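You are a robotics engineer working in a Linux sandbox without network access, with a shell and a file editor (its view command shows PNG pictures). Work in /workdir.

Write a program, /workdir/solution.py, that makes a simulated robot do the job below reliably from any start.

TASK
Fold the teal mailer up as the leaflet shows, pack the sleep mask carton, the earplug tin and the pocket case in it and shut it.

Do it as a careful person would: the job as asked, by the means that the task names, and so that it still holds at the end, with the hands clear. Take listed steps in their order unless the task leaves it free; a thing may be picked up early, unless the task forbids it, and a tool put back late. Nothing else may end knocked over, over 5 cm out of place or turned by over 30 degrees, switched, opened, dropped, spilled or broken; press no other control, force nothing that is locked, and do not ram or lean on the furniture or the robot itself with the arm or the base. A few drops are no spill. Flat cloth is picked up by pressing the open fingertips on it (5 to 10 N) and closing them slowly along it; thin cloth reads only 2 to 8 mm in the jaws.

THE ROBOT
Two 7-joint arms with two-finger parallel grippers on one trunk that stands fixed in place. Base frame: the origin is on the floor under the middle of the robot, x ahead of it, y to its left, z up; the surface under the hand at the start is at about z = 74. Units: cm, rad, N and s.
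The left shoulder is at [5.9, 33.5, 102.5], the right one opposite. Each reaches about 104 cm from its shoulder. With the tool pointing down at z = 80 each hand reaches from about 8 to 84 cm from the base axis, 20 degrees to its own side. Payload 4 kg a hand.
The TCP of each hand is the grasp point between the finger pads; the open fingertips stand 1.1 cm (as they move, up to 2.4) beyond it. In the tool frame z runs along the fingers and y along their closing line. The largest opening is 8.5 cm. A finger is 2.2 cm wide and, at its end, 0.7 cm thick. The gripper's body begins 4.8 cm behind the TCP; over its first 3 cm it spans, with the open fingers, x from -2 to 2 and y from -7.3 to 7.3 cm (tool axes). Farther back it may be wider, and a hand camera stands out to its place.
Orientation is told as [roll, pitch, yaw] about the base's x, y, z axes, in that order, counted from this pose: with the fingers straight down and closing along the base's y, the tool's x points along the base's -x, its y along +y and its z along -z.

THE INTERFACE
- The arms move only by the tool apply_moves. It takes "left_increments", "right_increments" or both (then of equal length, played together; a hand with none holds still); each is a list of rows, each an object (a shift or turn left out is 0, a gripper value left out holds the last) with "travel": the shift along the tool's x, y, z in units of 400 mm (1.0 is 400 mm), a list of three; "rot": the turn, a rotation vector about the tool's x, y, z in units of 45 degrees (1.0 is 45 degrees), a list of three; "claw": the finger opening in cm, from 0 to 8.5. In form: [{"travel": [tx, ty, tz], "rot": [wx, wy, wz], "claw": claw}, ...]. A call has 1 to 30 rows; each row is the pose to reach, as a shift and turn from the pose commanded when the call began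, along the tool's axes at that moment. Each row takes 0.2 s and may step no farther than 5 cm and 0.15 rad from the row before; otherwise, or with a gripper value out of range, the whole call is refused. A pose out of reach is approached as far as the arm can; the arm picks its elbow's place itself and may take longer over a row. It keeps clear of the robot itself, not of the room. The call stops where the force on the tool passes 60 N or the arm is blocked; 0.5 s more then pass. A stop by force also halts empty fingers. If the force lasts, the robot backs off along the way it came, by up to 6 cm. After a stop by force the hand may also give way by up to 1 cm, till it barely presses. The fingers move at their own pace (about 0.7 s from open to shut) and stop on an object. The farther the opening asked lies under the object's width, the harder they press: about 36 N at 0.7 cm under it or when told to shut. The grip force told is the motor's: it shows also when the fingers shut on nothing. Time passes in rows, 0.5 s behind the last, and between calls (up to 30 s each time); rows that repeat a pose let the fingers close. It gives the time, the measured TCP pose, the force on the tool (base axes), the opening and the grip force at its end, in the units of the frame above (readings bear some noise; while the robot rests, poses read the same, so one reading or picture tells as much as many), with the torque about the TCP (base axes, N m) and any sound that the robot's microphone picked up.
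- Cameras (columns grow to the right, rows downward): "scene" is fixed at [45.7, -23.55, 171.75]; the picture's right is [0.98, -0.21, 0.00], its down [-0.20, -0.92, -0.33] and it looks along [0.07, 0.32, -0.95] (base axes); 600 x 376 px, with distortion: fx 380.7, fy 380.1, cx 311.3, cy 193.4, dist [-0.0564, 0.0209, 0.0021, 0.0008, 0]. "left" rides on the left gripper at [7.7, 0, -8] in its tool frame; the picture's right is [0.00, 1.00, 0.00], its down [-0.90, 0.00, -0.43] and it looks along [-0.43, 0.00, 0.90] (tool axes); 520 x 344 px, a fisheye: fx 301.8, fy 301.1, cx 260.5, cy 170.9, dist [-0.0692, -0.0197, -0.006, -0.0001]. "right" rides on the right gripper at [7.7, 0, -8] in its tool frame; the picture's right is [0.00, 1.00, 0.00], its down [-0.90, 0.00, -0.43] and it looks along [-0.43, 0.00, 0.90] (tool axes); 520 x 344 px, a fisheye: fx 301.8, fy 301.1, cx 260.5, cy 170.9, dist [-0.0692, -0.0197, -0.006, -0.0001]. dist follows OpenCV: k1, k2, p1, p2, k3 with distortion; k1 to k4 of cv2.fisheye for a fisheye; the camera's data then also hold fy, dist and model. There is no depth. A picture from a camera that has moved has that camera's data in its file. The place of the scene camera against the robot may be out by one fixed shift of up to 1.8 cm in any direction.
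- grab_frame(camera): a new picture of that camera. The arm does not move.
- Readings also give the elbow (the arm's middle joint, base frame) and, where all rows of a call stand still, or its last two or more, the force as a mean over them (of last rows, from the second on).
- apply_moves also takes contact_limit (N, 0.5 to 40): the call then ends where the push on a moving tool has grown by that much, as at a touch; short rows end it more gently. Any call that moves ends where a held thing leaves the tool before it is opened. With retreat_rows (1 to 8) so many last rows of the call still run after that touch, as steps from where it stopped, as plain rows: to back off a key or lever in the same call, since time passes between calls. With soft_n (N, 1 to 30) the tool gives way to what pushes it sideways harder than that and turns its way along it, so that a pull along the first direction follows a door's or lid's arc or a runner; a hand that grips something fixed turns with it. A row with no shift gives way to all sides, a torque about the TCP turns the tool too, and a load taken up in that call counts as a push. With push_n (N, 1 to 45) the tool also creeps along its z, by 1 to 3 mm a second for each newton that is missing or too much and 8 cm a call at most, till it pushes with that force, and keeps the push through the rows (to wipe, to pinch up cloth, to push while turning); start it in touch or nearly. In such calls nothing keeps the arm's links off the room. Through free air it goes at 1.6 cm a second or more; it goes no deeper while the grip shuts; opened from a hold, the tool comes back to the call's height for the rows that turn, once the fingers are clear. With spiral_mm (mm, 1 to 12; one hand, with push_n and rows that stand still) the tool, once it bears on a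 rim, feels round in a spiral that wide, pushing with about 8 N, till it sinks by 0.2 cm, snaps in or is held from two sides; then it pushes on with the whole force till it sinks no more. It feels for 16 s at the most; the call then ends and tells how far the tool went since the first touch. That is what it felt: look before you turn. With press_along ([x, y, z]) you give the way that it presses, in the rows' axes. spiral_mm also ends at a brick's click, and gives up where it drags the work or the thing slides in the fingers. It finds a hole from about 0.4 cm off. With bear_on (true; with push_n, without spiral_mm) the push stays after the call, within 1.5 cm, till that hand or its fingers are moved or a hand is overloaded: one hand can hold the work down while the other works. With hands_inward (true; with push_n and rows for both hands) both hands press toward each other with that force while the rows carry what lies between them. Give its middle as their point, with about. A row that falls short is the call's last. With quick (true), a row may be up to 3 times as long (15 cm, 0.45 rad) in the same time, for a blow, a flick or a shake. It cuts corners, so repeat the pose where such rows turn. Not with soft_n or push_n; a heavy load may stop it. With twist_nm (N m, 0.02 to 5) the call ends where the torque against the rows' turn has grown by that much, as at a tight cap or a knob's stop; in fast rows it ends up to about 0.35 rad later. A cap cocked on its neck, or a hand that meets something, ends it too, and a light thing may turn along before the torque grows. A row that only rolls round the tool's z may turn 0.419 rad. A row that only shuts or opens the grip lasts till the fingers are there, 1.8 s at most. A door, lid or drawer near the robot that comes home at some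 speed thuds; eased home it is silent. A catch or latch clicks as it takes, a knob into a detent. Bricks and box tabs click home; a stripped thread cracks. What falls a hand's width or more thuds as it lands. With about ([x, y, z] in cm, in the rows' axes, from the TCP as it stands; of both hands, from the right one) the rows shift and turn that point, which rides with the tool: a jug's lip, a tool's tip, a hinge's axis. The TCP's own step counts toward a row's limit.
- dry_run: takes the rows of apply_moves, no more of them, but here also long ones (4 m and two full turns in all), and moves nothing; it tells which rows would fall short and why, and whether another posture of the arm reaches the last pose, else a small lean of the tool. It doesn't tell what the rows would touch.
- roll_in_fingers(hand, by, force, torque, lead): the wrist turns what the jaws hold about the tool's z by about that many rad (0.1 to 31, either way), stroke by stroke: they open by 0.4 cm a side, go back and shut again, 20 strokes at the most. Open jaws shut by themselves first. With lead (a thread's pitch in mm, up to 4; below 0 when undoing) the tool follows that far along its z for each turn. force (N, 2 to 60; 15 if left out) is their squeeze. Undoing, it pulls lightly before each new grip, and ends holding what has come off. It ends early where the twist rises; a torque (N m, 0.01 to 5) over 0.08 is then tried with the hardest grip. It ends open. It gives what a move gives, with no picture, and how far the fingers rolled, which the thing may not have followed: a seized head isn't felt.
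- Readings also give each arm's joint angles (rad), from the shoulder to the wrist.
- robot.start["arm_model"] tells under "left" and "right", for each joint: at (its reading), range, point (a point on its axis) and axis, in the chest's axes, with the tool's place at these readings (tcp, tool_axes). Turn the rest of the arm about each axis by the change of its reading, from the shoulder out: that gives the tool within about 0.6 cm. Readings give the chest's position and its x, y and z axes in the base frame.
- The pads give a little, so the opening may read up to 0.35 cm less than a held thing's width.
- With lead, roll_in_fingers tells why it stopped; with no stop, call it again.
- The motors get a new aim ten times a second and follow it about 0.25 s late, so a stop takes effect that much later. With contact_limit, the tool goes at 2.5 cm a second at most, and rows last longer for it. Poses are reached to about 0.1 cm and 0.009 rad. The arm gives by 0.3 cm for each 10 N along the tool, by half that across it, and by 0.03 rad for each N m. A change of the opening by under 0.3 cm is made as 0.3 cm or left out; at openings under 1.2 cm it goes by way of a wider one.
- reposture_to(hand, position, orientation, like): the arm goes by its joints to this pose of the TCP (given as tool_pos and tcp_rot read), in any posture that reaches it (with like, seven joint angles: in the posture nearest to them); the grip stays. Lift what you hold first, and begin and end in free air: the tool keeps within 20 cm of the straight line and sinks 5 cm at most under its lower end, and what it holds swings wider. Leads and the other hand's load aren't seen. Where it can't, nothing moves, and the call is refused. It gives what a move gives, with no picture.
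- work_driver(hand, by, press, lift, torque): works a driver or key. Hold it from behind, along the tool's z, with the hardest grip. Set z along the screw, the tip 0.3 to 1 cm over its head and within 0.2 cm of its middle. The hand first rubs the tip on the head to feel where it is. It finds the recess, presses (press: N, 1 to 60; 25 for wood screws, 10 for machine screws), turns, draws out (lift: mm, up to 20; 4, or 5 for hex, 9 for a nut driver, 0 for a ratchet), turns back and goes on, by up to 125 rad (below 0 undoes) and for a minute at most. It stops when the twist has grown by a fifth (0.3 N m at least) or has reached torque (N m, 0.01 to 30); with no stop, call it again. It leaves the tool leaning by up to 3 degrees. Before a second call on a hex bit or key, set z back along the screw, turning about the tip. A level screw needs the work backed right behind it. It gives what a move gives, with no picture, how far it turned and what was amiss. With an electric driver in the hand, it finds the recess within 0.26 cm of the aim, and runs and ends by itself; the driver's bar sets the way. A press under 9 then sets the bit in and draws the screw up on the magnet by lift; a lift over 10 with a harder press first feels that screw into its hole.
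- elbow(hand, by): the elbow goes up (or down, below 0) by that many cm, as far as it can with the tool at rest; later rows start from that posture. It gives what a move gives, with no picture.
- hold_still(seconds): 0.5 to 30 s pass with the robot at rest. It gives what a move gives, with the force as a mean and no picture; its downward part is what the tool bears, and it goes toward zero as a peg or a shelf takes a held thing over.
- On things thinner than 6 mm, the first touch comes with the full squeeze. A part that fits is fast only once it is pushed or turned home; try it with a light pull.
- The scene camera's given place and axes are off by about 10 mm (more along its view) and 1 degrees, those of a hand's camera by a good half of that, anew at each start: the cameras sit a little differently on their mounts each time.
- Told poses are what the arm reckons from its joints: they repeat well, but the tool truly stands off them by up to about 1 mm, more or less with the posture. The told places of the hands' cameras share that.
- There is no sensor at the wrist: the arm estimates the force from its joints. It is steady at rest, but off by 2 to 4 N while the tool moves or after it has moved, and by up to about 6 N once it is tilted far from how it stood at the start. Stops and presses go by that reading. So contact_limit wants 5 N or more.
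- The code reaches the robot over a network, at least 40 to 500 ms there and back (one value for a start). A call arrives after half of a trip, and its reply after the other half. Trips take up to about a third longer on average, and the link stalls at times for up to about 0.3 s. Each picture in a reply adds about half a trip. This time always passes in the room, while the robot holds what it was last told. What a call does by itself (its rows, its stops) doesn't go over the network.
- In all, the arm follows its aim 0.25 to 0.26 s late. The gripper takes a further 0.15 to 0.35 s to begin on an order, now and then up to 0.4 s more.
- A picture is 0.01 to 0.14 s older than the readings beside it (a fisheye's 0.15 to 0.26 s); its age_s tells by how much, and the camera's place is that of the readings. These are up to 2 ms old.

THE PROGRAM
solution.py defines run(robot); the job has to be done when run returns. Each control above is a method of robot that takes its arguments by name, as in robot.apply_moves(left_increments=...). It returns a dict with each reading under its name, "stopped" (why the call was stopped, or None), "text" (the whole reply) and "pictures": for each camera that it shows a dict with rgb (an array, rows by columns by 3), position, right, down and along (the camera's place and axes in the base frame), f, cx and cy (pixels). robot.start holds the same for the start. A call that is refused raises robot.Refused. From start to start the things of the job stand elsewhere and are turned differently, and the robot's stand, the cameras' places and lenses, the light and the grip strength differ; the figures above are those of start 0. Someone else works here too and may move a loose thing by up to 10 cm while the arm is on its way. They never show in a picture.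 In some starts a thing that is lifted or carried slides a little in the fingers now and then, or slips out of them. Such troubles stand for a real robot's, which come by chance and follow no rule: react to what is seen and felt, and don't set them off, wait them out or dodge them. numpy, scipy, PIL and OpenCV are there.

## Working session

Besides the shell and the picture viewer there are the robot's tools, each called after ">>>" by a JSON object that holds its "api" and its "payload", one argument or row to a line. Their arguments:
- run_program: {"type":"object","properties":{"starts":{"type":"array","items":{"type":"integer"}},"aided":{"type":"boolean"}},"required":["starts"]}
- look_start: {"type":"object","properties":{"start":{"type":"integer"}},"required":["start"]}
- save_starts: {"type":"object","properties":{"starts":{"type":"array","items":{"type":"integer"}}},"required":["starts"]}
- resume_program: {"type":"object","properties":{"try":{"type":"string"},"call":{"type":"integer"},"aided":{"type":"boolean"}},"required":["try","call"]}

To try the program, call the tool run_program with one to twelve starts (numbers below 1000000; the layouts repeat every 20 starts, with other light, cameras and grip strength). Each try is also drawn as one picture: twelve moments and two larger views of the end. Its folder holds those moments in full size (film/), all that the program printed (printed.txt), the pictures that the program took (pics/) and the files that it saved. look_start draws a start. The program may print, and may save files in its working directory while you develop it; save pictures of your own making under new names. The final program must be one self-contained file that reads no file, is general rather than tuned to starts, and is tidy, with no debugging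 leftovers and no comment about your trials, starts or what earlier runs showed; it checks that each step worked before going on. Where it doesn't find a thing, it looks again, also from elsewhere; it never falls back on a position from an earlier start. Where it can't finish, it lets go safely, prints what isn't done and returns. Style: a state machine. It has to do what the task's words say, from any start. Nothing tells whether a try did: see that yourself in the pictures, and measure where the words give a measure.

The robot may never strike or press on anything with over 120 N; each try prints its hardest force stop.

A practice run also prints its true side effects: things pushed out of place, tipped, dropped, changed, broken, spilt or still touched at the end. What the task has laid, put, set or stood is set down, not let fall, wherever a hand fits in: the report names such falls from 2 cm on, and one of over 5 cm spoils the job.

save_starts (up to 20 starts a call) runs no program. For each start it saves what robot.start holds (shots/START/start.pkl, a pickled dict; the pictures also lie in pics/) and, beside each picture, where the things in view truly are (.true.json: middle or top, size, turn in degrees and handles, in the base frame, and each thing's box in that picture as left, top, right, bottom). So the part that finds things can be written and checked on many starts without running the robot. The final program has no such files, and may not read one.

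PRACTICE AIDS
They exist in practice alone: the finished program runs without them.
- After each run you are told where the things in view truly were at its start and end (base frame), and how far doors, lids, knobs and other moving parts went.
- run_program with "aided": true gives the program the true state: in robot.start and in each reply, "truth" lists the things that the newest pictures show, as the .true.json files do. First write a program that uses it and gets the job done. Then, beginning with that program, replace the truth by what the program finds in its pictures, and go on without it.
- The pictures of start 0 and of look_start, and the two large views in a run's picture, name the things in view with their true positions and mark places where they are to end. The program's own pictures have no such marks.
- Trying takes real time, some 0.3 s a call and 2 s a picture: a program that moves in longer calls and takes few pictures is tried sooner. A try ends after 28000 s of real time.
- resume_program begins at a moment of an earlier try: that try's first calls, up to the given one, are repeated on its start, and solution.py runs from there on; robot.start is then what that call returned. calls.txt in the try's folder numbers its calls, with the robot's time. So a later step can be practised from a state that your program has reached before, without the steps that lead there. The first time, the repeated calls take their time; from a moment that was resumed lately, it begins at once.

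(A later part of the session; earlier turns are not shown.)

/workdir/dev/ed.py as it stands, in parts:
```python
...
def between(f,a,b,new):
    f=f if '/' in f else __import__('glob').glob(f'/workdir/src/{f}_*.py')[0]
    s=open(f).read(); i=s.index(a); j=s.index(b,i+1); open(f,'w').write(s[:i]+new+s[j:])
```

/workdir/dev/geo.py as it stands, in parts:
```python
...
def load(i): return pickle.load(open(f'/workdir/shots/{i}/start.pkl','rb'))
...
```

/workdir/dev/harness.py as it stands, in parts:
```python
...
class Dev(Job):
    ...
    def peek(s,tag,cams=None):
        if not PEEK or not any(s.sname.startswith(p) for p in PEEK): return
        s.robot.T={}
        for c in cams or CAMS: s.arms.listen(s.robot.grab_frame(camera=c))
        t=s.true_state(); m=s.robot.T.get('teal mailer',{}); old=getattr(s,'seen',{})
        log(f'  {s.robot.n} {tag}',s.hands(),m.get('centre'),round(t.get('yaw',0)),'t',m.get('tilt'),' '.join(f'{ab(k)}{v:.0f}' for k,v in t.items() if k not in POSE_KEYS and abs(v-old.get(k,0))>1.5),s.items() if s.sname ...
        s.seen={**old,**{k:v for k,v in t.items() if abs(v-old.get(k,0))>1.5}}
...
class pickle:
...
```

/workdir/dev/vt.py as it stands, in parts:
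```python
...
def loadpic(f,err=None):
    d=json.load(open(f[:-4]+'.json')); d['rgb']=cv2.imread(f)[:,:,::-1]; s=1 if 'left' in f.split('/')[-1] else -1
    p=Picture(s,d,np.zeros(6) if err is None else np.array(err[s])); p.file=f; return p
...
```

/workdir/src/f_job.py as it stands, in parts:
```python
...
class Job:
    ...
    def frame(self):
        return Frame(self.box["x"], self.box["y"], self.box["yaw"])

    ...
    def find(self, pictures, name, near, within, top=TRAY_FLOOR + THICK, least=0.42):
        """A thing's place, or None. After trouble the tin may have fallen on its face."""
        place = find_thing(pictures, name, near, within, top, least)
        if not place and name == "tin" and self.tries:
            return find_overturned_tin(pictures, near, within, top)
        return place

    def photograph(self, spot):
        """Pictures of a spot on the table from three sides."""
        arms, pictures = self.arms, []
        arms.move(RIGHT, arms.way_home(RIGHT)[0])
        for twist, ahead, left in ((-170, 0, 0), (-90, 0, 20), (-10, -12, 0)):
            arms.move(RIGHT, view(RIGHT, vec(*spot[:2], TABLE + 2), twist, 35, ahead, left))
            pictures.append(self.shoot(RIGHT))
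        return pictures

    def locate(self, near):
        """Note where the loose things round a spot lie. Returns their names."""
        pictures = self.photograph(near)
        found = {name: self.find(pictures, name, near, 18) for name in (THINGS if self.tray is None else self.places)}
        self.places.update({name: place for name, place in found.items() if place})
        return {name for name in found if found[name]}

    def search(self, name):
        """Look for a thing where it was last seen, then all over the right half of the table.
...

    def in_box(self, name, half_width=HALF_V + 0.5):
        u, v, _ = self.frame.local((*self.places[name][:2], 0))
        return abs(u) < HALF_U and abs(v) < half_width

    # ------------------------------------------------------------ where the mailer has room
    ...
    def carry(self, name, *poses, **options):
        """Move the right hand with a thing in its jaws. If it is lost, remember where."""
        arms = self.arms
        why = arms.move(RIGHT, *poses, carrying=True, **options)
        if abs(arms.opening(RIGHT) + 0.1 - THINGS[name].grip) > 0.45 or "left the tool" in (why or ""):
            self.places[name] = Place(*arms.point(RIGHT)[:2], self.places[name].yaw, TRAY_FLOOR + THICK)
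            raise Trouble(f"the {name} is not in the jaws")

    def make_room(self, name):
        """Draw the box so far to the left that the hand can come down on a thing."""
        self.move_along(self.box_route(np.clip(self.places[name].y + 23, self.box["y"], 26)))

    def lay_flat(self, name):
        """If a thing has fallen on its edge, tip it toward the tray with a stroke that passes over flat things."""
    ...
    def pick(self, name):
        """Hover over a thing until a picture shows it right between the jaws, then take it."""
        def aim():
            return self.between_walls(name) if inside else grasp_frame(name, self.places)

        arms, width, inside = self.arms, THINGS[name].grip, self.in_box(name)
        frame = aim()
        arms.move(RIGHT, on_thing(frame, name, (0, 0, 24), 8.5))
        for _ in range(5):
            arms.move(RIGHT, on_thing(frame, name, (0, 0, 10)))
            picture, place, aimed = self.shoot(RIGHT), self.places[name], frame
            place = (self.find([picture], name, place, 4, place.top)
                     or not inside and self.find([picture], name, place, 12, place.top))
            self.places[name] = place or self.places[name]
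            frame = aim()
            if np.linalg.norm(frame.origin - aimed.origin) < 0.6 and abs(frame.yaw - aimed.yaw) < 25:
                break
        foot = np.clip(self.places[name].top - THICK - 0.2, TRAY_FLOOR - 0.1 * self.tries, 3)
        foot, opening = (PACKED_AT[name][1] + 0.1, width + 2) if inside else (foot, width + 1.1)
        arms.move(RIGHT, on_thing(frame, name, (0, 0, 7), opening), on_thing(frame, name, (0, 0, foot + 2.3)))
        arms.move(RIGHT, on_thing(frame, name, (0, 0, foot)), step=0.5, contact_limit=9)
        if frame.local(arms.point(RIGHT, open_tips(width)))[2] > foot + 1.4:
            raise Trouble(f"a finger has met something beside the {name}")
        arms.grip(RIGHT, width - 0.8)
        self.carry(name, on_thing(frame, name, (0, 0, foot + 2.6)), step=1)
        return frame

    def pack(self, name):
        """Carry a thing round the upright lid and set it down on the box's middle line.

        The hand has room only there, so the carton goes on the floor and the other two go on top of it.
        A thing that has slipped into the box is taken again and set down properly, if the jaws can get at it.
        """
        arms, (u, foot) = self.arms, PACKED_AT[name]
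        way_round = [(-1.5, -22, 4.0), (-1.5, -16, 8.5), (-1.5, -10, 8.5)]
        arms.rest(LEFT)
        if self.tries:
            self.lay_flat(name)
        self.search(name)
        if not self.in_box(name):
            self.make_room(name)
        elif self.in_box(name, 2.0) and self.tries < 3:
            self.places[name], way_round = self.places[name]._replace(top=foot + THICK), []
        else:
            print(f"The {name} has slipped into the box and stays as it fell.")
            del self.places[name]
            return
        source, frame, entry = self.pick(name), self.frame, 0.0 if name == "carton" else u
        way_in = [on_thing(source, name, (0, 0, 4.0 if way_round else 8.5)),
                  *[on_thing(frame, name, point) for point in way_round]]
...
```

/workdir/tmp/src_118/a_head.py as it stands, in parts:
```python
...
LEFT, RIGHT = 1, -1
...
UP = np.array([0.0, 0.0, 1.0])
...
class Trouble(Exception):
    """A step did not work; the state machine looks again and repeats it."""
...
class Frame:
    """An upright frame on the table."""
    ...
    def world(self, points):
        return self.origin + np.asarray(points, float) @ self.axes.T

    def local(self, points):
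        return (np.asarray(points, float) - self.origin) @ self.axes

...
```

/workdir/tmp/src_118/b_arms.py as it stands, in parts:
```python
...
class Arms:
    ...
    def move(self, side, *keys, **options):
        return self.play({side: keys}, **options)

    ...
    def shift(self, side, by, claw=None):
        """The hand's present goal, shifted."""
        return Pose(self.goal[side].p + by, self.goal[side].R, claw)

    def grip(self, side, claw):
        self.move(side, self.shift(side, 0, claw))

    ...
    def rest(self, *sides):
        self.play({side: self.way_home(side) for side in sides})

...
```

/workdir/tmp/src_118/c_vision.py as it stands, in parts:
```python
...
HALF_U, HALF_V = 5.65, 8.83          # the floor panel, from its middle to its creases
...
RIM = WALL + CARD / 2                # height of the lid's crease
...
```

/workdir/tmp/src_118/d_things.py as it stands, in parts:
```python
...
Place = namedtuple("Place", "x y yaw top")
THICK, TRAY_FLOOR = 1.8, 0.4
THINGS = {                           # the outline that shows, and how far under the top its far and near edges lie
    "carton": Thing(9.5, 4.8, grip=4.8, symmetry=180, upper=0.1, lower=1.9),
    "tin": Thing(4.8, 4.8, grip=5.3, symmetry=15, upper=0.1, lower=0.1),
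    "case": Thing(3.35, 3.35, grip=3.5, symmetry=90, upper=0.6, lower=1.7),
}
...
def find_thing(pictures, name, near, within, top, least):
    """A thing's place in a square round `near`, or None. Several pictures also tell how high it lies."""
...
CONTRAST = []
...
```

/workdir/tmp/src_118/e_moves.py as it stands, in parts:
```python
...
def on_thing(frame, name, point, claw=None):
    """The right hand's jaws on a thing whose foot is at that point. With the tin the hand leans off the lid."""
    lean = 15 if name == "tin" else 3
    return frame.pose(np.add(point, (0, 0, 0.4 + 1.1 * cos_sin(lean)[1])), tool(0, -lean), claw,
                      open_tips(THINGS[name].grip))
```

```bash
cd /workdir; cat dev/harness.py | head -90; cat runs/119_start235/log.txt | cut -c1-200 | tail -40; grep -n "" runs/119_start235/calls.txt | sed -n 478,530p | cut -d: -f2 | tr '\n' ';'; ls runs/119_start235/pics | grep png | tr '\n' ' '; sed -n 52,60p src/c_vision.py
```

```text
import json, traceback, pickle, glob, os, time
np.set_printoptions(precision=1,suppress=True,linewidth=200)
def log(*a): open('log.txt','a').write(' '.join(str(x) for x in a)+'\n')
KEY={'front wall':'front','back wall':'back','lid':'lid','tuck flap':'tuck'}
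for _s in HAND:
    for _a,_b in (('front ear','front ear'),('back ear','back ear'),('outer wall','outer'),('wall top','strip'),('inner wall','inner'),('lid wing','wing')):
        KEY[f'{HAND[_s]} {_a}']=(_b,_s)
NM={'carton':'sleep mask carton','tin':'earplug tin','case':'pocket case'}
def ab(k): return k[:2].upper() if isinstance(k,str) else HAND[k[1]][0]+''.join(w[0] for w in k[0].split())
class Wrapped:
    def __init__(s,robot): s.r=robot; s.start=robot.start; s.Refused=robot.Refused; s.n=0; s.T={}; s.all={}; s.last=robot.start
    def __getattr__(s,name):
        def f(**kw):
            r=getattr(s.r,name)(**kw); s.n+=1; s.last=r
            if 'left_elbow' in r: open('joints.txt','a').write(' '.join(f'{v:.2f}' for v in [s.n]+[x for h in ('left','right') for k in ('tool_pos','tcp_rot','elbow','joint angles') for x in r[h+'_'+k]])+'\n')
            for t in r.get('truth') or []:
                if name=='grab_frame': s.T[t['name'].replace('teal mailer ','')]=t
            s.all.update(s.T)
            ex=[l[:200] for l in r['text'].split('\n') if not l.startswith(('left_','right_','chest','clock','left joints','right joints'))]
            ex=[l for l in ex if name!='grab_frame' or 'heard' in l]
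            if ex and (r.get('stopped') or any('heard' in l or 'far as' in l for l in ex)): log('   !',s.n,ex)
            return r
        return f
class Dev(Job):
    def true_state(s):
        T=s.robot.T; st={KEY[n]:t['now'] for n,t in T.items() if n in KEY}
        if 'teal mailer' in T: m=T['teal mailer']; st.update(x=m['centre'][0],y=m['centre'][1],yaw=wrap(m['yaw']+90))
        return st
    def hands(s):
        F=s.frame
        return ' '.join(f"|{HAND[h][0]}{F.local(s.arms.point(h))} F{(s.arms.force(h)@F.axes).round(0)} o{s.arms.opening(h):.2f}" for h in HAND if F.local(s.arms.point(h))[2]<22)
    def peek(s,tag,cams=None):
        if not PEEK or not any(s.sname.startswith(p) for p in PEEK): return
        s.robot.T={}
        for c in cams or CAMS: s.arms.listen(s.robot.grab_frame(camera=c))
        t=s.true_state(); m=s.robot.T.get('teal mailer',{}); old=getattr(s,'seen',{})
        log(f'  {s.robot.n} {tag}',s.hands(),m.get('centre'),round(t.get('yaw',0)),'t',m.get('tilt'),' '.join(f'{ab(k)}{v:.0f}' for k,v in t.items() if k not in POSE_KEYS and abs(v-old.get(k,0))>1.5),s.items() if s.sname.startswith('pack') else [(ab(KEY[n]),s.frame.local(v['centre']).round(1).tolist()) for n,v in s.robot.T.items() if KEY.get(n) in (('wing',-1),('back ear',-1),'lid')] if tag in ('lifted','entered') else '')
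        s.seen={**old,**{k:v for k,v in t.items() if abs(v-old.get(k,0))>1.5}}
    def shoot(s,side):
        p=super().shoot(side); p.n=s.robot.n; return p
    def measure(s,pictures,spans,**kw):
        prior=dict(s.box); t0=time.time(); sup=fit_mailer(pictures,s.box,s.before,spans)[1]; super().measure(pictures,spans,**kw); t=s.true_state()
        rec=dict(pics=[(p.n,p.side) for p in pictures],prior=prior,spans=spans,errors=dict(s.errors),truth=t,state=s.sname,fit=dict(s.box))
        pickle.dump(rec,open(f'look{s.robot.n:04d}.pkl','wb'))
        sh=sup
        keys=[k for k in t if k not in POSE_KEYS and (k in spans or abs(t[k]-s.box[k])>8)]
        log(f'  {s.robot.n} look',np.array([s.box[k] for k in POSE_KEYS]),'err',np.array([s.box[k]-t.get(k,np.nan) for k in POSE_KEYS]),f'sup {sh:.2f}',' '.join(f'{ab(k)} {s.box[k]:.0f}/{t[k]:.0f}' for k in keys))
        s.seen={**getattr(s,'seen',{}),**t}
        if TRUTH: s.box.update(t)
        s.robot.T={}
        return sup
    def look(s,*a,**k):
        s.robot.T={}; return super().look(*a,**k)
    def item_err(s,name,p):
        t=s.robot.T.get(NM[name])
        if p is None or t is None: return f'{name} {p is not None}/{t is not None}'
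        return f'{name}({p.x:.1f},{p.y:.1f}) e{np.array([p.x-t["centre"][0],p.y-t["centre"][1],wrap(p.yaw-t["yaw"],THINGS[name].symmetry),p.top+TABLE-t["foot_top_z"][1]])}'
    def locate(s,near):
        s.robot.T={}; CONTRAST.clear(); r=super().locate(near)
        log(f'  {s.robot.n} locate',*[s.item_err(n,s.places[n]) for n in THINGS if n in r],np.round(CONTRAST,2)*100); return r
    def items(s):
        return ' '.join(f'{n}{s.frame.local(t["centre"])}t{t["tilt"]}' for n in THINGS if (t:=s.robot.T.get(NM[n])))
    def pick(s,name):
        CONTRAST.clear(); r=super().pick(name); log(f'  {s.robot.n} picked',s.hands(),np.round(CONTRAST,2)*100); return r
    def step(s,name,subject,creases):
        s.sname=name; a=s.arms
        if 'clock' not in s.robot.last: a.note(s.robot.hold_still(seconds=0.5))
        keep={k:v for k,v in s.__dict__.items() if k not in ('robot','arms','pictures')}
        pickle.dump(dict(job=keep,arms=dict(base=a.base,goal=a.goal,clicks=a.clicks),n=s.robot.n,sig=sig(getattr(s.robot,'last',s.robot.start)),T=s.robot.all),open(f'ckpt{s.robot.n:04d}.pkl','wb'))
        log(f'{s.robot.n} == {name} {subject} try{s.tries} t={a.reply["clock"]:.0f}')
        if name==STOP: raise SystemExit
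        try: return super().step(name,subject,creases)
        except (Trouble,s.robot.Refused) as e:
            log('  TROUBLE',s.robot.n,str(e)[:200],[f'{f.name}:{f.lineno}' for f in traceback.extract_tb(e.__traceback__)][2:],s.hands())
            if HALT:
                for c in ('scene','left','right'): s.robot.grab_frame(camera=c)
                raise SystemExit
            raise
def sig(r): return (round(r['clock'],1),)+tuple(np.round(r['left_tool_pos']+r['right_tool_pos'],1))
class U(pickle.Unpickler):
    def find_class(s,m,n): return globals()[n] if n in ('Pose','Thing') else super().find_class(m,n)
_dump=pickle.dump
def plain(o):
    if isinstance(o,Pose): return ('POSE',)+tuple(o)
    if isinstance(o,Place): return ('PLACE',)+tuple(o)
    if isinstance(o,dict): return {k:plain(v) for k,v in o.items()}
    return o
def unplain(o):
  350 locate tin(58.4,-7.7) e[-0.  -0.2 -2.  -0. ] case(52.3,-11.0) e[-0.  -0.1 -0.  -0. ] [75. 67.]
  TROUBLE 357 the tin is not in the jaws ['pack:1437', 'pick:1631', 'pick:1414', 'carry:1362'] |r[ 13.8 -26.5   3.3] F[ 0. -2.  1.] o4.52
363 == pack ('tin',) try1 t=771
  372 look [45.  18.6 -0. ] err [-0.1 -0.  -0. ] sup 0.76 
  387 locate tin(64.1,-4.6) e[-0.1 -0.  -1.1  0. ] case(52.2,-10.9) e[-0.1 -0.  -0.4 -0. ] [72. 70.]
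  394 picked |r[ 19.3 -23.4   3.1] F[-2. -3.  2.] o5.27 [97.]
  396 over |r[ 2.3 -0.1  8.7] F[ 0. -0.  3.] o5.27 [45.1, 18.6, 74.1] 0 t 0  carton[0.1 0.  1.2]t0 tin[2.  0.  9.3]t0 case[  7.3 -29.5   1.3]t0
   ! 397 ["stopped in row 19 (right hand): the force on the tool changed by as much as was asked; the commanded pose now lies on the row's line, as far along as the tool got"]
  398 down |r[2.3 0.  2.4] F[-2. -2.  4.] o5.27 [45.1, 18.6, 74.1] 0 t 0  carton[0.1 0.  1.2]t0 tin[2. 0. 3.]t0 case[  7.3 -29.5   1.3]t0
  401 inside |r[ 0.  -0.1 14.3] F[-3. -2.  1.] o6.26 [45.1, 18.6, 74.1] 0 t 0  carton[0.1 0.  1.2]t0 tin[ 2.  -0.1  3. ]t0 case[  7.3 -29.5   1.3]t0
  405 look [45.  18.6 -0.1] err [-0.1 -0.  -0.1] sup 0.81 
406 == pack ('case',) try0 t=833
  417 locate case(52.2,-11.0) e[-0.1 -0.1  0.5 -0.3] [76.]
  424 picked |r[  7.4 -29.6   3.4] F[-2. -0.  1.] o3.54 [73.]
   ! 425 ['stopped in row 19 (right hand): the held thing left the tool; the commanded pose is now the measured one']
  TROUBLE 425 the case is not in the jaws ['pack:1440', 'carry:1362'] |r[-2.  -1.2  8.8] F[ 0. -2. -0.] o2.72
431 == pack ('case',) try1 t=877
  440 look [45.  18.6  0. ] err [-0.1 -0.   0. ] sup 0.67 
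  455 locate [19.]
  462 locate [13.]
  469 locate [18.]
  476 locate [16.]
  483 locate [26.]
  490 locate [24.]
  497 locate [19.]
  504 locate [10.]
  511 locate [13.]
  518 locate [9.]
  TROUBLE 525 the case is not in the jaws ['pack:1437', 'pick:1631', 'pick:1414', 'carry:1362'] |r[-2.1 -1.2  5.2] F[-2.  0.  1.] o2.72
531 == pack ('case',) try2 t=1050
  540 look [44.9 18.4  0.7] err [-0.2 -0.  -0.3] sup 0.73 
  555 locate [14.]
  562 locate case(42.5,-7.2) e[-0.1 -0.2 -0.9  0.9] [55.]
  569 picked |r[ -2.7 -25.5   3.8] F[-2. -1.  2.] o3.54 [63.]
  571 over |r[-2.4 -0.1  8.8] F[-1. -2.  2.] o3.54 [45.1, 18.4, 74.1] 1 t 0  carton[0.1 0.  1.2]t0 tin[ 2.  -0.1  3. ]t0 case[-2.3 -0.   8.5]t180
   ! 572 ["stopped in row 17 (right hand): the force on the tool changed by as much as was asked; the commanded pose now lies on the row's line, as far along as the tool got"]
  573 down |r[-2.4 -0.   3.3] F[-2. -1.  2.] o3.54 [45.1, 18.4, 74.1] 1 t 0  carton[0.2 0.  1.2]t0 tin[ 2.2 -0.   3. ]t0 case[-2.3 -0.   3. ]t180
  576 inside |r[-0.  -0.1 14.4] F[-1. -0.  0.] o4.39 [45.1, 18.4, 74.1] 1 t 0  carton[0.2 0.  1.2]t0 tin[ 2.2 -0.   3. ]t0 case[-2.3 -0.   3. ]t180
  580 look [44.9 18.4  0.7] err [-0.2 -0.  -0.3] sup 0.85 
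581 == fold_wing (1,) try0 t=1127
478 956.2 s apply_moves;479 956.3 s grab_frame;480 959.3 s apply_moves;481 959.3 s grab_frame;482 962.3 s apply_moves;483 962.4 s grab_frame;484 963.3 s apply_moves;485 968.7 s apply_moves;486 968.7 s grab_frame;487 971.9 s apply_moves;488 971.9 s grab_frame;489 975.1 s apply_moves;490 975.1 s grab_frame;491 976.1 s apply_moves;492 981.5 s apply_moves;493 981.5 s grab_frame;494 984.5 s apply_moves;495 984.5 s grab_frame;496 987.5 s apply_moves;497 987.6 s grab_frame;498 988.5 s apply_moves;499 993.9 s apply_moves;500 993.9 s grab_frame;501 997.2 s apply_moves;502 997.2 s grab_frame;503 1000.5 s apply_moves;504 1000.5 s grab_frame;505 1001.4 s apply_moves;506 1006.8 s apply_moves;507 1006.8 s grab_frame;508 1010.0 s apply_moves;509 1010.0 s grab_frame;510 1013.6 s apply_moves;511 1013.6 s grab_frame;512 1014.5 s apply_moves;513 1020.1 s apply_moves;514 1020.1 s grab_frame;515 1023.1 s apply_moves;516 1023.2 s grab_frame;517 1026.5 s apply_moves;518 1026.6 s grab_frame;519 1030.2 s apply_moves;520 1031.7 s apply_moves;521 1031.7 s grab_frame;522 1032.8 s apply_moves;523 1034.3 s apply_moves;524 1035.5 s apply_moves;525 1036.8 s apply_moves;526 1037.5 s apply_moves;527 1039.1 s apply_moves;528 1040.3 s apply_moves;529 1041.9 s apply_moves;530 1043.8 s apply_moves;345_left.png 346_right.png 348_left.png 349_right.png 353_right.png 355_right.png 358_right.png 361_right.png 363_right.png 365_right.png 368_right.png 374_scene.png 375_right.png 377_scene.png 380_scene.png 383_left.png 384_right.png 392_right.png 394_right.png 396_right.png 399_right.png 415_left.png 416_right.png 418_left.png 419_right.png 423_right.png 425_right.png 427_right.png 430_right.png 432_right.png 434_right.png 438_right.png 444_scene.png 446_scene.png 449_scene.png 452_left.png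 453_right.png 461_right.png 463_right.png 465_right.png 468_right.png 485_left.png 486_right.png 488_left.png 489_right.png 493_right.png 495_right.png 497_right.png 500_right.png 502_right.png 504_right.png 508_right.png 510_right.png 512_right.png 515_right.png 517_right.png 519_right.png 522_right.png 524_right.png 526_right.png 529_right.png 531_right.png 533_right.png 537_right.png 539_right.png 541_right.png 544_right.png 546_right.png 548_right.png 551_right.png 553_right.png 555_right.png 558_right.png 560_right.png 562_right.png 566_right.png 568_right.png 570_right.png 573_right.png 588_left.png 589_right.png 591_left.png 592_right.png 596_right.png 598_right.png 600_right.png 604_right.png 606_right.png 608_right.png 611_right.png 613_right.png 615_right.png 618_right.png 624_scene.png 626_scene.png 629_scene.png 632_left.png 633_right.png # ---------------------------------------------------------------- the mailer's shape

CARD = 0.27
HALF_U, HALF_V = 5.65, 8.83          # the floor panel, from its middle to its creases
WALL, EAR_V, LID, LID_V = 6.3, 8.5, 10.95, 7.7
RIM = WALL + CARD / 2                # height of the lid's crease

Panel = namedtuple("Panel", "parent hinge outward outline")
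```

```bash
cd /workdir; cat > tmp/t_perch.py <<'E'
exec(open('/workdir/dev/vt.py').read()); exec(open('/workdir/src/d_things.py').read())
import pickle
J=pickle.load(open('/workdir/tmp/job235.pkl','rb')); err=J['errors']; F=Frame(45.1,18.6,0)
D='/workdir/runs/119_start235/pics/'
for ids in ((493,495,497),(500,502,504),(508,510,512),(515,517,519),(522,524,526),(529,531,533),(537,539,541),(544,546,548),(551,553,555),(558,560,562),(596,598,600),(604,606,608),(611,613,615),(423,425,427),(430,432,434),(461,463,465),(392,394,396),(361,363,365)):
    P=[loadpic(f'{D}{i}_right.png',err) for i in ids]
    out=[]
    for name in THINGS:
        CONTRAST.clear(); p=find_thing(P,name,F.origin,10,RIM+THICK,-1)
        out.append(f'{name} {CONTRAST[-1]:.2f} {F.local((p.x,p.y,0))[:2]} y{p.yaw:.0f} top{p.top:.1f}')
    print(ids,*out,sep=' | ')
E
python3 tmp/t_perch.py
```

```text
(493, 495, 497) | carton 0.12 [-3.32 -2.82] y91 top7.8 | tin 0.13 [1.11 0.06] y32 top6.4 | case 0.62 [-1.93 -8.54] y-2 top8.6
(500, 502, 504) | carton 0.13 [-3.22 -2.98] y94 top8.1 | tin 0.16 [ 1.16 -0.15] y22 top6.3 | case 0.59 [-1.96 -8.68] y-1 top8.6
(508, 510, 512) | carton 0.17 [-3.25 -6.82] y164 top8.8 | tin 0.17 [ 2.59 -3.73] y22 top7.9 | case 0.50 [-2.15 -8.75] y6 top8.2
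(515, 517, 519) | carton 0.13 [-1.62 -3.52] y48 top8.2 | tin 0.26 [-1.75 -3.52] y16 top7.4 | case 0.48 [-2.03 -9.24] y2 top9.0
(522, 524, 526) | carton 0.24 [-3.47 -8.36] y34 top8.2 | tin 0.00 [-10. -10.] y10 top8.2 | case 0.34 [-3.29 -7.23] y-5 top7.8
(529, 531, 533) | carton 0.17 [-1.35 -2.49] y3 top8.1 | tin 0.16 [ 2.56 -1.67] y-0 top8.1 | case 0.46 [-1.85 -8.74] y-0 top8.5
(537, 539, 541) | carton 0.14 [-0.98 -2.43] y2 top7.9 | tin 0.21 [-1.53 -1.78] y34 top7.4 | case 0.48 [-2.06 -8.69] y3 top8.4
(544, 546, 548) | carton 0.15 [-4.91 -4.19] y15 top8.3 | tin 0.00 [ 1.79 -7.49] y11 top8.2 | case 0.41 [-1.96 -8.79] y-4 top8.3
(551, 553, 555) | carton 0.00 [-10. -10.] y170 top8.2 | tin 0.00 [-10. -10.] y10 top8.2 | case 0.00 [-3.  -0.5] y0 top8.2
(558, 560, 562) | carton 0.02 [-4.36 -8.5 ] y98 top8.3 | tin 0.00 [-10. -10.] y10 top8.2 | case 0.16 [ 5.71 -9.65] y82 top8.0
(596, 598, 600) | carton 0.11 [-3.85  2.45] y91 top8.0 | tin 0.15 [-0.2  0.2] y57 top7.7 | case 0.14 [-7.03 -6.58] y2 top8.1
(604, 606, 608) | carton 0.11 [-3.76  2.39] y90 top8.1 | tin 0.13 [ 1.03 -0.3 ] y56 top6.1 | case 0.13 [-6.33  6.33] y56 top7.6
(611, 613, 615) | carton 0.15 [ 2.15 -6.04] y18 top8.5 | tin 0.17 [ 2.64 -4.15] y34 top8.1 | case 0.13 [-5.02 -0.8 ] y39 top8.4
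(423, 425, 427) | carton 0.18 [-1.23 -5.24] y181 top8.1 | tin 0.00 [-10. -10.] y10 top8.2 | case 0.29 [3.46 2.04] y9 top7.9
(430, 432, 434) | carton 0.19 [-1.03 -5.1 ] y177 top8.3 | tin 0.00 [-10. -10.] y10 top8.2 | case 0.30 [3.78 1.93] y6 top8.2
(461, 463, 465) | carton 0.22 [-1.83 -4.37] y-1 top8.2 | tin 0.16 [ 0.21 -2.95] y33 top7.4 | case 0.07 [4.2  6.64] y70 top7.8
(392, 394, 396) | carton 0.15 [ 0.67 -1.92] y104 top8.1 | tin 0.00 [-10. -10.] y10 top8.2 | case 0.19 [1.57 7.79] y10 top8.9
(361, 363, 365) | carton 0.14 [-1.81  0.35] y2 top7.9 | tin 0.00 [ 5.85 -8.12] y15 top8.2 | case 0.13 [-6.03  6.23] y53 top8.0
```

```bash
cd /workdir; cat dev/ed.py; python3 - <<'E'
p='/workdir/src/f_job.py'; s=open(p).read()
def sub(a,b):
    global s
    assert s.count(a)==1,(s.count(a),a); s=s.replace(a,b)
sub('''        found = {name: self.find(pictures, name, near, 18) for name in (THINGS if self.tray is None else self.places)}
''','''        found = {name: self.find(pictures, name, near, 18) or self.find_on_wall(pictures, name)
                 for name in (THINGS if self.tray is None else self.places)}
''')
sub('''    def photograph(self, spot):
''','''    def find_on_wall(self, pictures, name):
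        """The place of a thing that has slipped onto the top of one of the box's walls, or None."""
        place = self.tries and find_thing(pictures, name, self.frame.origin, 10, RIM + THICK, 0.45)
        return place if place and place.top > RIM + 1 else None

    def photograph(self, spot):
''')
sub('''    def in_box(self, name, half_width=HALF_V + 0.5):
        u, v, _ = self.frame.local((*self.places[name][:2], 0))
        return abs(u) < HALF_U and abs(v) < half_width
''','''    def on_wall(self, name):
        return self.places[name].top > RIM

    def in_box(self, name, half_width=HALF_V + 0.5):
        u, v, _ = self.frame.local((*self.places[name][:2], 0))
        return abs(u) < HALF_U and abs(v) < half_width and not self.on_wall(name)
''')
sub('''        frame = aim()
        arms.move(RIGHT, on_thing(frame, name, (0, 0, 24), 8.5))
        for _ in range(5):
            arms.move(RIGHT, on_thing(frame, name, (0, 0, 10)))
''','''        frame, level = aim(), RIM if self.on_wall(name) else 0.0
        arms.move(RIGHT, on_thing(frame, name, (0, 0, 24), 8.5))
        for _ in range(5):
            arms.move(RIGHT, on_thing(frame, name, (0, 0, level + 10)))
''')
sub('''        foot = np.clip(self.places[name].top - THICK - 0.2, TRAY_FLOOR - 0.1 * self.tries, 3)
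''','''        foot = level + np.clip(self.places[name].top - level - THICK - 0.2, TRAY_FLOOR - 0.1 * self.tries, 3)
''')
sub('''on_thing(frame, name, (0, 0, 7), opening)''','''on_thing(frame, name, (0, 0, level + 7), opening)''')
sub('''        if not self.in_box(name):
            self.make_room(name)
        elif self.in_box(name, 2.0)''','''        if self.on_wall(name):
            way_round = []
        elif not self.in_box(name):
            self.make_room(name)
        elif self.in_box(name, 2.0)''')
sub('''        A thing that has slipped into the box is taken again and set down properly, if the jaws can get at it.
''','''        A thing that has slipped onto or into the box is taken again and set down properly, if the jaws can get at it.
''')
open(p,'w').write(s)
E
awk 'length>120' src/f_job.py; sed -n 90,140p dev/harness.py; cat dev/x_218.py; grep -n "" runs/119_start235/calls.txt | sed -n 466,492p | cut -d: -f2 | tr '\n' ';'; cat dev/final
```

```text
def sub(f,a,b,n=1):
    f=f if '/' in f else __import__('glob').glob(f'/workdir/src/{f}_*.py')[0]
    s=open(f).read(); assert s.count(a)>=1,(f,a); open(f,'w').write(s.replace(a,b) if n==0 else s.replace(a,b,n))
def between(f,a,b,new):
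    f=f if '/' in f else __import__('glob').glob(f'/workdir/src/{f}_*.py')[0]
    s=open(f).read(); i=s.index(a); j=s.index(b,i+1); open(f,'w').write(s[:i]+new+s[j:])
def unplain(o):
    if isinstance(o,tuple) and len(o)==4 and isinstance(o[0],str) and o[0]=='POSE': return Pose(*o[1:])
    if isinstance(o,tuple) and len(o)==5 and isinstance(o[0],str) and o[0]=='PLACE': return Place(*o[1:])
    if isinstance(o,dict): return {k:unplain(v) for k,v in o.items()}
    return o
class pickle:
    import pickle as P
    dump=staticmethod(lambda o,f: _dump(plain(o),f))
    load=staticmethod(lambda f: unplain(pickle.P.load(f)))
def run(robot):
    try:
        job=Dev(Wrapped(robot))
        if robot.start['clock']>1:
            me=np.array(sig(robot.start)); best=None
            for f in sorted(glob.glob('/workdir/runs/*/ckpt*.pkl'))[::-1][:400]:
                c=pickle.load(open(f,'rb')); d=np.abs(np.array(c['sig'])-me); d=d[1:].max()+0.02*d[0]
                if best is None or d<best[0]: best=(d,c,f)
            d,c,f=best; log('resume',f,round(d,2))
            job.__dict__.update(c['job']); job.before=dict(job.box); job.arms.__dict__.update(c['arms']); job.arms.clicks*=job.tries>0; job.robot.n=c['n']; job.robot.all=c['T']
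            for h in HAND:
                if np.array_equal(job.arms.base[h].p,job.arms.goal[h].p): job.arms.goal[h]=job.arms.base[h]
        job.run(); log(job.robot.n,'end',job.arms.reply['clock'])
    except SystemExit: pass
    except Exception: log(traceback.format_exc()[-900:])
class Dev(Dev):
    def lay_flat(s,name):
        CONTRAST.clear(); r=super().lay_flat(name); s.peek('laid',('scene','right')); log('   lay_flat',s.places[name],np.round(CONTRAST,2)); return r
    def photograph(s,spot):
        s.peek('before photo',('scene',)); return super().photograph(spot)
def run(robot):
    try:
        job=Dev(Wrapped(robot)); job.__dict__.update(pickle.P.load(open('/workdir/tmp/job218.pkl','rb'))); job.robot.n=335
        job.tries=1; job.places={'case':Place(60,-14,16,2.2)}; job.before=dict(job.box)
        job.run(); log(job.robot.n,'end',job.arms.reply['clock'])
    except SystemExit: pass
    except Exception: log(traceback.format_exc()[-900:])
466 933.7 s apply_moves;467 933.8 s grab_frame;468 937.0 s apply_moves;469 937.0 s grab_frame;470 938.0 s apply_moves;471 943.6 s apply_moves;472 943.6 s grab_frame;473 946.6 s apply_moves;474 946.7 s grab_frame;475 949.9 s apply_moves;476 949.9 s grab_frame;477 950.9 s apply_moves;478 956.2 s apply_moves;479 956.3 s grab_frame;480 959.3 s apply_moves;481 959.3 s grab_frame;482 962.3 s apply_moves;483 962.4 s grab_frame;484 963.3 s apply_moves;485 968.7 s apply_moves;486 968.7 s grab_frame;487 971.9 s apply_moves;488 971.9 s grab_frame;489 975.1 s apply_moves;490 975.1 s grab_frame;491 976.1 s apply_moves;492 981.5 s apply_moves;#!/usr/bin/env python3
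import glob,re,ast
t=''.join(open(f).read() for f in sorted(glob.glob('/workdir/src/[a-f]_*.py'))+['/workdir/src/z_run.py'])
t=re.sub(r'(?m)^ *self\.peek\(.*\)\n','',t)
t=re.sub(r'(?m)^ *CONTRAST\.append.*\n','',t)
t=t.replace('CONTRAST = []\n\n\n','')
assert 'peek' not in t and 'CONTRAST' not in t and 'truth' not in t
ast.parse(t)
open('/workdir/solution.py','w').write(t)
print(len(t.splitlines()),'lines; long:',[i+1 for i,l in enumerate(t.splitlines()) if len(l)>120])
```

```bash
cd /workdir; dev/mk "PEEK=['pack']; STOP='fold_wing'; HALT=False; TRUTH=False; CAMS=('scene',)"
```

```text
(no output)
```

>>> {"api": "resume_program", "payload": {
  "try": "119_start235",
  "call": 431,
  "aided": true
}}

```text
start 235: the program ran to its end; ended at 1066 s after 113 calls; force stops 0; side effects: pocket case was let fall 5 cm into its place; picture: runs/120_start235/film.png
truly, at the start (base frame, cm): teal mailer middle [38.7, 20.5, 74.1], turned -118.0 degrees; sleep mask carton middle [65.1, -4.3, 75.3], turned -62.0 degrees; teal mailer inside top [39.1, 20.3, 74.3], turned -118.0 degrees; earplug tin middle [58.4, -7.5, 75.3], turned -74.0 degrees; pocket case middle [52.3, -10.9, 75.3], turned -58.0 degrees; teal mailer left back ear middle [51.5, 26.2, 74.1], turned to 0.0 degrees (shut 90.0, open 0.0); teal mailer left outer wall middle [44.3, 31.1, 74.1], turned to -0.0 degrees (shut 90.0, open 0.0); teal mailer left wall top middle [45.9, 34.2, 74.1], turned to 0.0 degrees (shut 90.0, open 0.0); teal mailer back wall middle [46.5, 16.4, 74.1], turned to -0.0 degrees (shut 90.0, open 0.0); teal mailer left inner wall middle [47.5, 37.2, 74.1], turned to 0.0 degrees (shut 90.0, open 0.0); teal mailer left lid wing middle [58.9, 21.2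, 74.1], turned to 0.0 degrees (shut 90.0, open 0.0); teal mailer left front ear middle [36.2, 34.2, 74.1], turned to -0.0 degrees (shut 90.0, open 0.0); teal mailer lid middle [54.2, 12.4, 74.1], turned to -0.0 degrees (shut 90.0, open 0.0); teal mailer front wall middle [31.0, 24.6, 74.1], turned to 0.0 degrees (shut 90.0, open 0.0); order tray middle [58.8, -7.3, 74.5], turned -64.0 degrees; teal mailer right lid wing middle [49.6, 3.5, 74.1], turned to 0.0 degrees (shut 90.0, open 0.0)
truly, at the end (base frame, cm): teal mailer middle [45.1, 18.6, 74.1], turned -90.0 degrees; sleep mask carton middle [45.1, 18.6, 75.2], turned 0.0 degrees; teal mailer inside top [45.5, 18.6, 74.3], turned -90.0 degrees; earplug tin middle [47.0, 18.5, 77.0], turned -42.0 degrees; pocket case middle [41.7, 18.4, 77.8], turned -14.0 degrees; teal mailer tuck flap middle [50.9, 18.6, 94.2], turned to -0.0 degrees (shut 90.0, open 0.0); teal mailer left lid wing middle [50.9, 28.6, 86.0], turned to 0.1 degrees (shut 90.0, open 0.0); teal mailer left wall top middle [45.2, 27.1, 80.4], turned to 93.2 degrees (shut 90.0, open 0.0); teal mailer lid middle [50.9, 18.6, 85.9], turned to 0.2 degrees (shut 90.0, open 0.0); teal mailer left outer wall middle [45.2, 27.5, 77.3], turned to 89.6 degrees (shut 90.0, open 0.0); teal mailer left inner wall middle [45.2, 26.7, 77.3], turned to 86.2 degrees (shut 90.0, open 0.0); teal mailer right lid wing middle [50.9, 8.6, 86.0], turned to 0.2 degrees (shut 90.0, open 0.0); teal mailer right wall top middle [45.1, 10.1, 80.4], turned to 93.8 degrees (shut 90.0, open 0.0); teal mailer front wall middle [39.5, 18.6, 77.3], turned to 90.0 degrees (shut 90.0, open 0.0); teal mailer right inner wall middle [45.1, 10.5, 77.3], turned to 85.5 degrees (shut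 90.0, open 0.0); teal mailer right outer wall middle [45.1, 9.8, 77.3], turned to 89.6 degrees (shut 90.0, open 0.0)
truly, parts that move: teal mailer left back ear turns from 90 (shut) to 0 (open) degrees: 0 at the start, 0 to 89.5 on the way, 89.5 at the end; teal mailer left outer wall turns from 90 (shut) to 0 (open) degrees: -0 at the start, -0 to 89.6 on the way, 89.6 at the end; teal mailer left wall top turns from 90 (shut) to 0 (open) degrees: 0 at the start, 0 to 93.2 on the way, 93.2 at the end; teal mailer back wall turns from 90 (shut) to 0 (open) degrees: -0 at the start, -0 to 89.4 on the way, 89.4 at the end; teal mailer left inner wall turns from 90 (shut) to 0 (open) degrees: 0 at the start, 0 to 86.2 on the way, 86.2 at the end; teal mailer left lid wing turns from 90 (shut) to 0 (open) degrees: 0 at the start, 0 to 0.1 on the way, 0.1 at the end; teal mailer left front ear turns from 90 (shut) to 0 (open) degrees: -0 at the start, -0 to 89.5 on the way, 89.5 at the end; teal mailer lid turns from 90 (shut) to 0 (open) degrees: -0 at the start, -0 to 0.2 on the way, 0.2 at the end
```

```bash
cd /workdir; cat runs/120_start235/log.txt | cut -c1-260; cat runs/120_start235/printed.txt
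```

```text
resume /workdir/runs/119_start235/ckpt0431.pkl 1.11
431 == pack ('case',) try1 t=876
  440 look [45.  18.6 -0. ] err [-0.1  0.  -0. ] sup 0.75 
  455 locate [25. 28.]
  462 locate [12. 22.]
  469 locate [22. 30.]
  476 locate [14. 45.]
  483 locate [14. 22.]
  490 locate [17. 34.]
  497 locate [10. 33.]
  504 locate [13.  0.]
  511 locate [17. 22.]
  518 locate [12. 14.]
  525 picked |r[-3.  -0.5  5. ] F[-0. -0. -2.] o3.57 [33.]
  527 over |r[-2.4 -0.2  8.6] F[-2. -1.  0.] o3.57 [45.1, 18.6, 74.1] 0 t 0  carton[ 0.1 -0.   1.2]t0 tin[ 2.  -0.1  3. ]t0 case[-3.4 -0.2 10.2]t90
   ! 528 ["stopped in row 18 (right hand): the force on the tool changed by as much as was asked; the commanded pose now lies on the row's line, as far along as the tool got"]
  529 down |r[-2.3 -0.3  2.3] F[-2. -1.  3.] o3.57 [45.1, 18.6, 74.1] 0 t 0  carton[ 0.1 -0.   1.2]t0 tin[ 2.  -0.1  3. ]t0 case[-3.3 -0.2  3.9]t90
  532 inside |r[-0.   0.1 14.4] F[-3. -3.  2.] o4.39 [45.1, 18.6, 74.1] 0 t 0  carton[ 0.1 -0.   1.2]t0 tin[ 2.  -0.1  3. ]t0 case[-3.3 -0.2  3.8]t90
  536 look [45.  18.6 -0. ] err [-0.1 -0.  -0. ] sup 0.86 
  543 locate [23. 26.]
544 == fold_wing (1,) try0 t=1066
```

View /workdir/runs/120_start235/film.png

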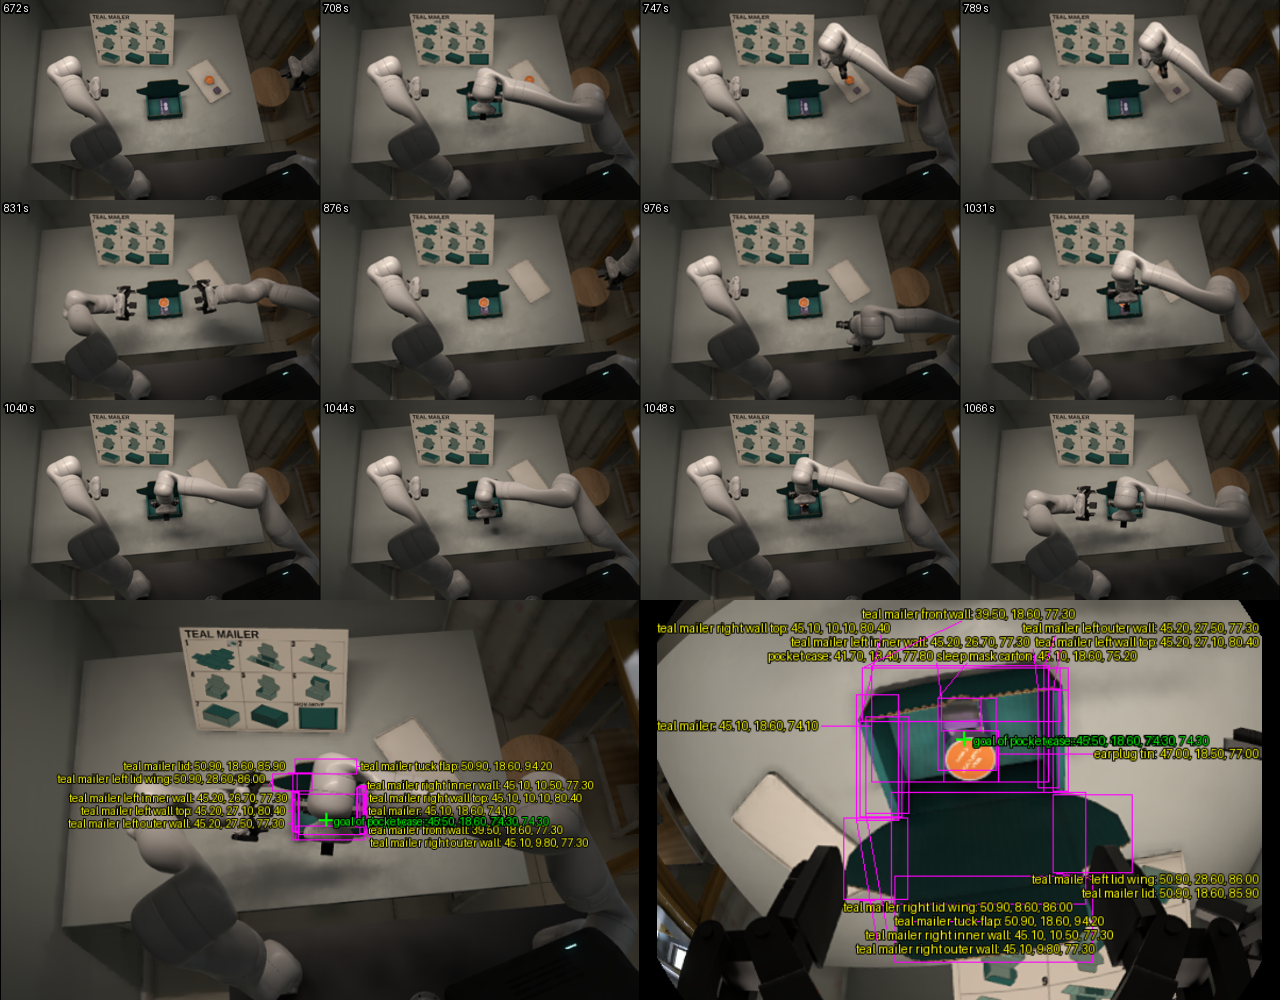

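```bash
cd /workdir; python3 - <<'E'
exec(open('dev/ed.py').read())
between('f','    def find_on_wall(','    def photograph(','''    def find_on_wall(self, pictures, name):
        """The place of a thing that has slipped onto the top of the wall that it was carried over, or None."""
        place = self.tries and find_thing(pictures, name, self.frame.world((-1, -8.4, 0)), 3, RIM + THICK, 0.45)
        return place if place and place.top > RIM + 1 else None

''')
E
cat > dev/x_wall.py <<'E'
class Dev(Dev):
    staged=0
    def pack(s,name):
        if Dev.staged>=2: return super().pack(name)
        arms=s.arms
        if Dev.staged==0:
            arms.rest(LEFT); s.search(name); source=s.pick(name); way=[on_thing(source,name,(0,0,4)),on_thing(s.frame,name,(-1.5,-22,4)),on_thing(s.frame,name,(-1.5,-16,8.5))]
        else:
            arms.rest(LEFT); s.lay_flat(name); s.search(name); log('  on wall',s.on_wall(name),s.places[name]); source=s.pick(name); way=[]
        F=Frame(*s.frame.world((-1.5,-8.45,0))[:2],s.frame.yaw-(35 if Dev.staged==0 else -8))
        s.carry(name,*way,on_thing(F,name,(0,0,8.5)),step=3)
        s.carry(name,on_thing(F,name,(0,0,5.5)),step=0.5,contact_limit=6)
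        arms.grip(RIGHT,5); arms.move(RIGHT,arms.shift(RIGHT,8*UP),step=1); s.peek('staged')
        Dev.staged+=1
        s.places[name]=Place(*s.frame.world((-2,-1.2,0))[:2],0,2.2); raise Trouble('staged')
E
dev/mk "PEEK=['pack']; STOP='fold_wing'; HALT=False; TRUTH=False; CAMS=('scene',)" dev/x_wall.py
```

```text
(no output)
```

>>> {"api": "resume_program", "payload": {
  "try": "119_start235",
  "call": 406,
  "aided": true
}}

```text
start 235: the program ran to its end; ended at 1571 s after 429 calls; force stops 0; side effects: pocket case was let fall 3 cm into its place; picture: runs/121_start235/film.png
truly, at the start (base frame, cm): teal mailer middle [38.7, 20.5, 74.1], turned -118.0 degrees; sleep mask carton middle [65.1, -4.3, 75.3], turned -62.0 degrees; teal mailer inside top [39.1, 20.3, 74.3], turned -118.0 degrees; earplug tin middle [58.4, -7.5, 75.3], turned -74.0 degrees; pocket case middle [52.3, -10.9, 75.3], turned -58.0 degrees; teal mailer left back ear middle [51.5, 26.2, 74.1], turned to 0.0 degrees (shut 90.0, open 0.0); teal mailer left outer wall middle [44.3, 31.1, 74.1], turned to -0.0 degrees (shut 90.0, open 0.0); teal mailer left wall top middle [45.9, 34.2, 74.1], turned to 0.0 degrees (shut 90.0, open 0.0); teal mailer back wall middle [46.5, 16.4, 74.1], turned to -0.0 degrees (shut 90.0, open 0.0); teal mailer left inner wall middle [47.5, 37.2, 74.1], turned to 0.0 degrees (shut 90.0, open 0.0); teal mailer left lid wing middle [58.9, 21.2, 74.1], turned to 0.0 degrees (shut 90.0, open 0.0); teal mailer left front ear middle [36.2, 34.2, 74.1], turned to -0.0 degrees (shut 90.0, open 0.0); teal mailer lid middle [54.2, 12.4, 74.1], turned to -0.0 degrees (shut 90.0, open 0.0); teal mailer front wall middle [31.0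, 24.6, 74.1], turned to 0.0 degrees (shut 90.0, open 0.0); order tray middle [58.8, -7.3, 74.5], turned -64.0 degrees; teal mailer right lid wing middle [49.6, 3.5, 74.1], turned to 0.0 degrees (shut 90.0, open 0.0)
truly, at the end (base frame, cm): teal mailer middle [44.8, 21.1, 74.1], turned -93.0 degrees; sleep mask carton middle [44.8, 20.9, 75.2], turned -2.0 degrees; teal mailer inside top [45.2, 21.1, 74.3], turned -93.0 degrees; earplug tin middle [46.6, 20.8, 77.0], turned -43.0 degrees; pocket case middle [41.2, 14.8, 76.0], turned -90.0 degrees; teal mailer left lid wing middle [50.9, 30.8, 86.0], turned to 0.1 degrees (shut 90.0, open 0.0); teal mailer left wall top middle [45.3, 29.6, 80.4], turned to 93.0 degrees (shut 90.0, open 0.0); teal mailer tuck flap middle [50.2, 20.8, 94.2], turned to -0.0 degrees (shut 90.0, open 0.0); teal mailer left outer wall middle [45.3, 29.9, 77.3], turned to 89.6 degrees (shut 90.0, open 0.0); teal mailer left inner wall middle [45.2, 29.2, 77.3], turned to 86.3 degrees (shut 90.0, open 0.0); teal mailer lid middle [50.3, 20.8, 85.9], turned to 0.7 degrees (shut 90.0, open 0.0); teal mailer front wall middle [39.2, 21.4, 77.3], turned to 90.0 degrees (shut 90.0, open 0.0); teal mailer back wall middle [50.4, 20.8, 77.3], turned to 90.2 degrees (shut 90.0, open 0.0); teal mailer right lid wing middle [49.8, 10.8, 86.0], turned to 0.2 degrees (shut 90.0, open 0.0); teal mailer right wall top middle [44.4, 12.6, 80.5], turned to 90.1 degrees (shut 90.0, open 0.0); order tray middle [58.8, -7.3, 74.5], turned -64.0 degrees
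truly, parts that move: teal mailer left back ear turns from 90 (shut) to 0 (open) degrees: 0 at the start, 0 to 89.5 on the way, 89.5 at the end; teal mailer left outer wall turns from 90 (shut) to 0 (open) degrees: -0 at the start, -0 to 89.6 on the way, 89.6 at the end; teal mailer left wall top turns from 90 (shut) to 0 (open) degrees: 0 at the start, 0 to 93.2 on the way, 93 at the end; teal mailer back wall turns from 90 (shut) to 0 (open) degrees: -0 at the start, -0 to 90.2 on the way, 90.2 at the end; teal mailer left inner wall turns from 90 (shut) to 0 (open) degrees: 0 at the start, 0 to 86.3 on the way, 86.3 at the end; teal mailer left lid wing turns from 90 (shut) to 0 (open) degrees: 0 at the start, 0 to 0.1 on the way, 0.1 at the end; teal mailer left front ear turns from 90 (shut) to 0 (open) degrees: -0 at the start, -0 to 89.5 on the way, 89.5 at the end; teal mailer lid turns from 90 (shut) to 0 (open) degrees: -0 at the start, -0 to 1.1 on the way, 0.7 at the end
pack (case): staged
pack (case): the case is not in the jaws
pack (case): the case is not in the jaws
pack (case): the case is not in the jaws
pack (case): the case is not in the jaws
Not done: pack (case), fold wing (left), fold wing (right), shut lid
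```

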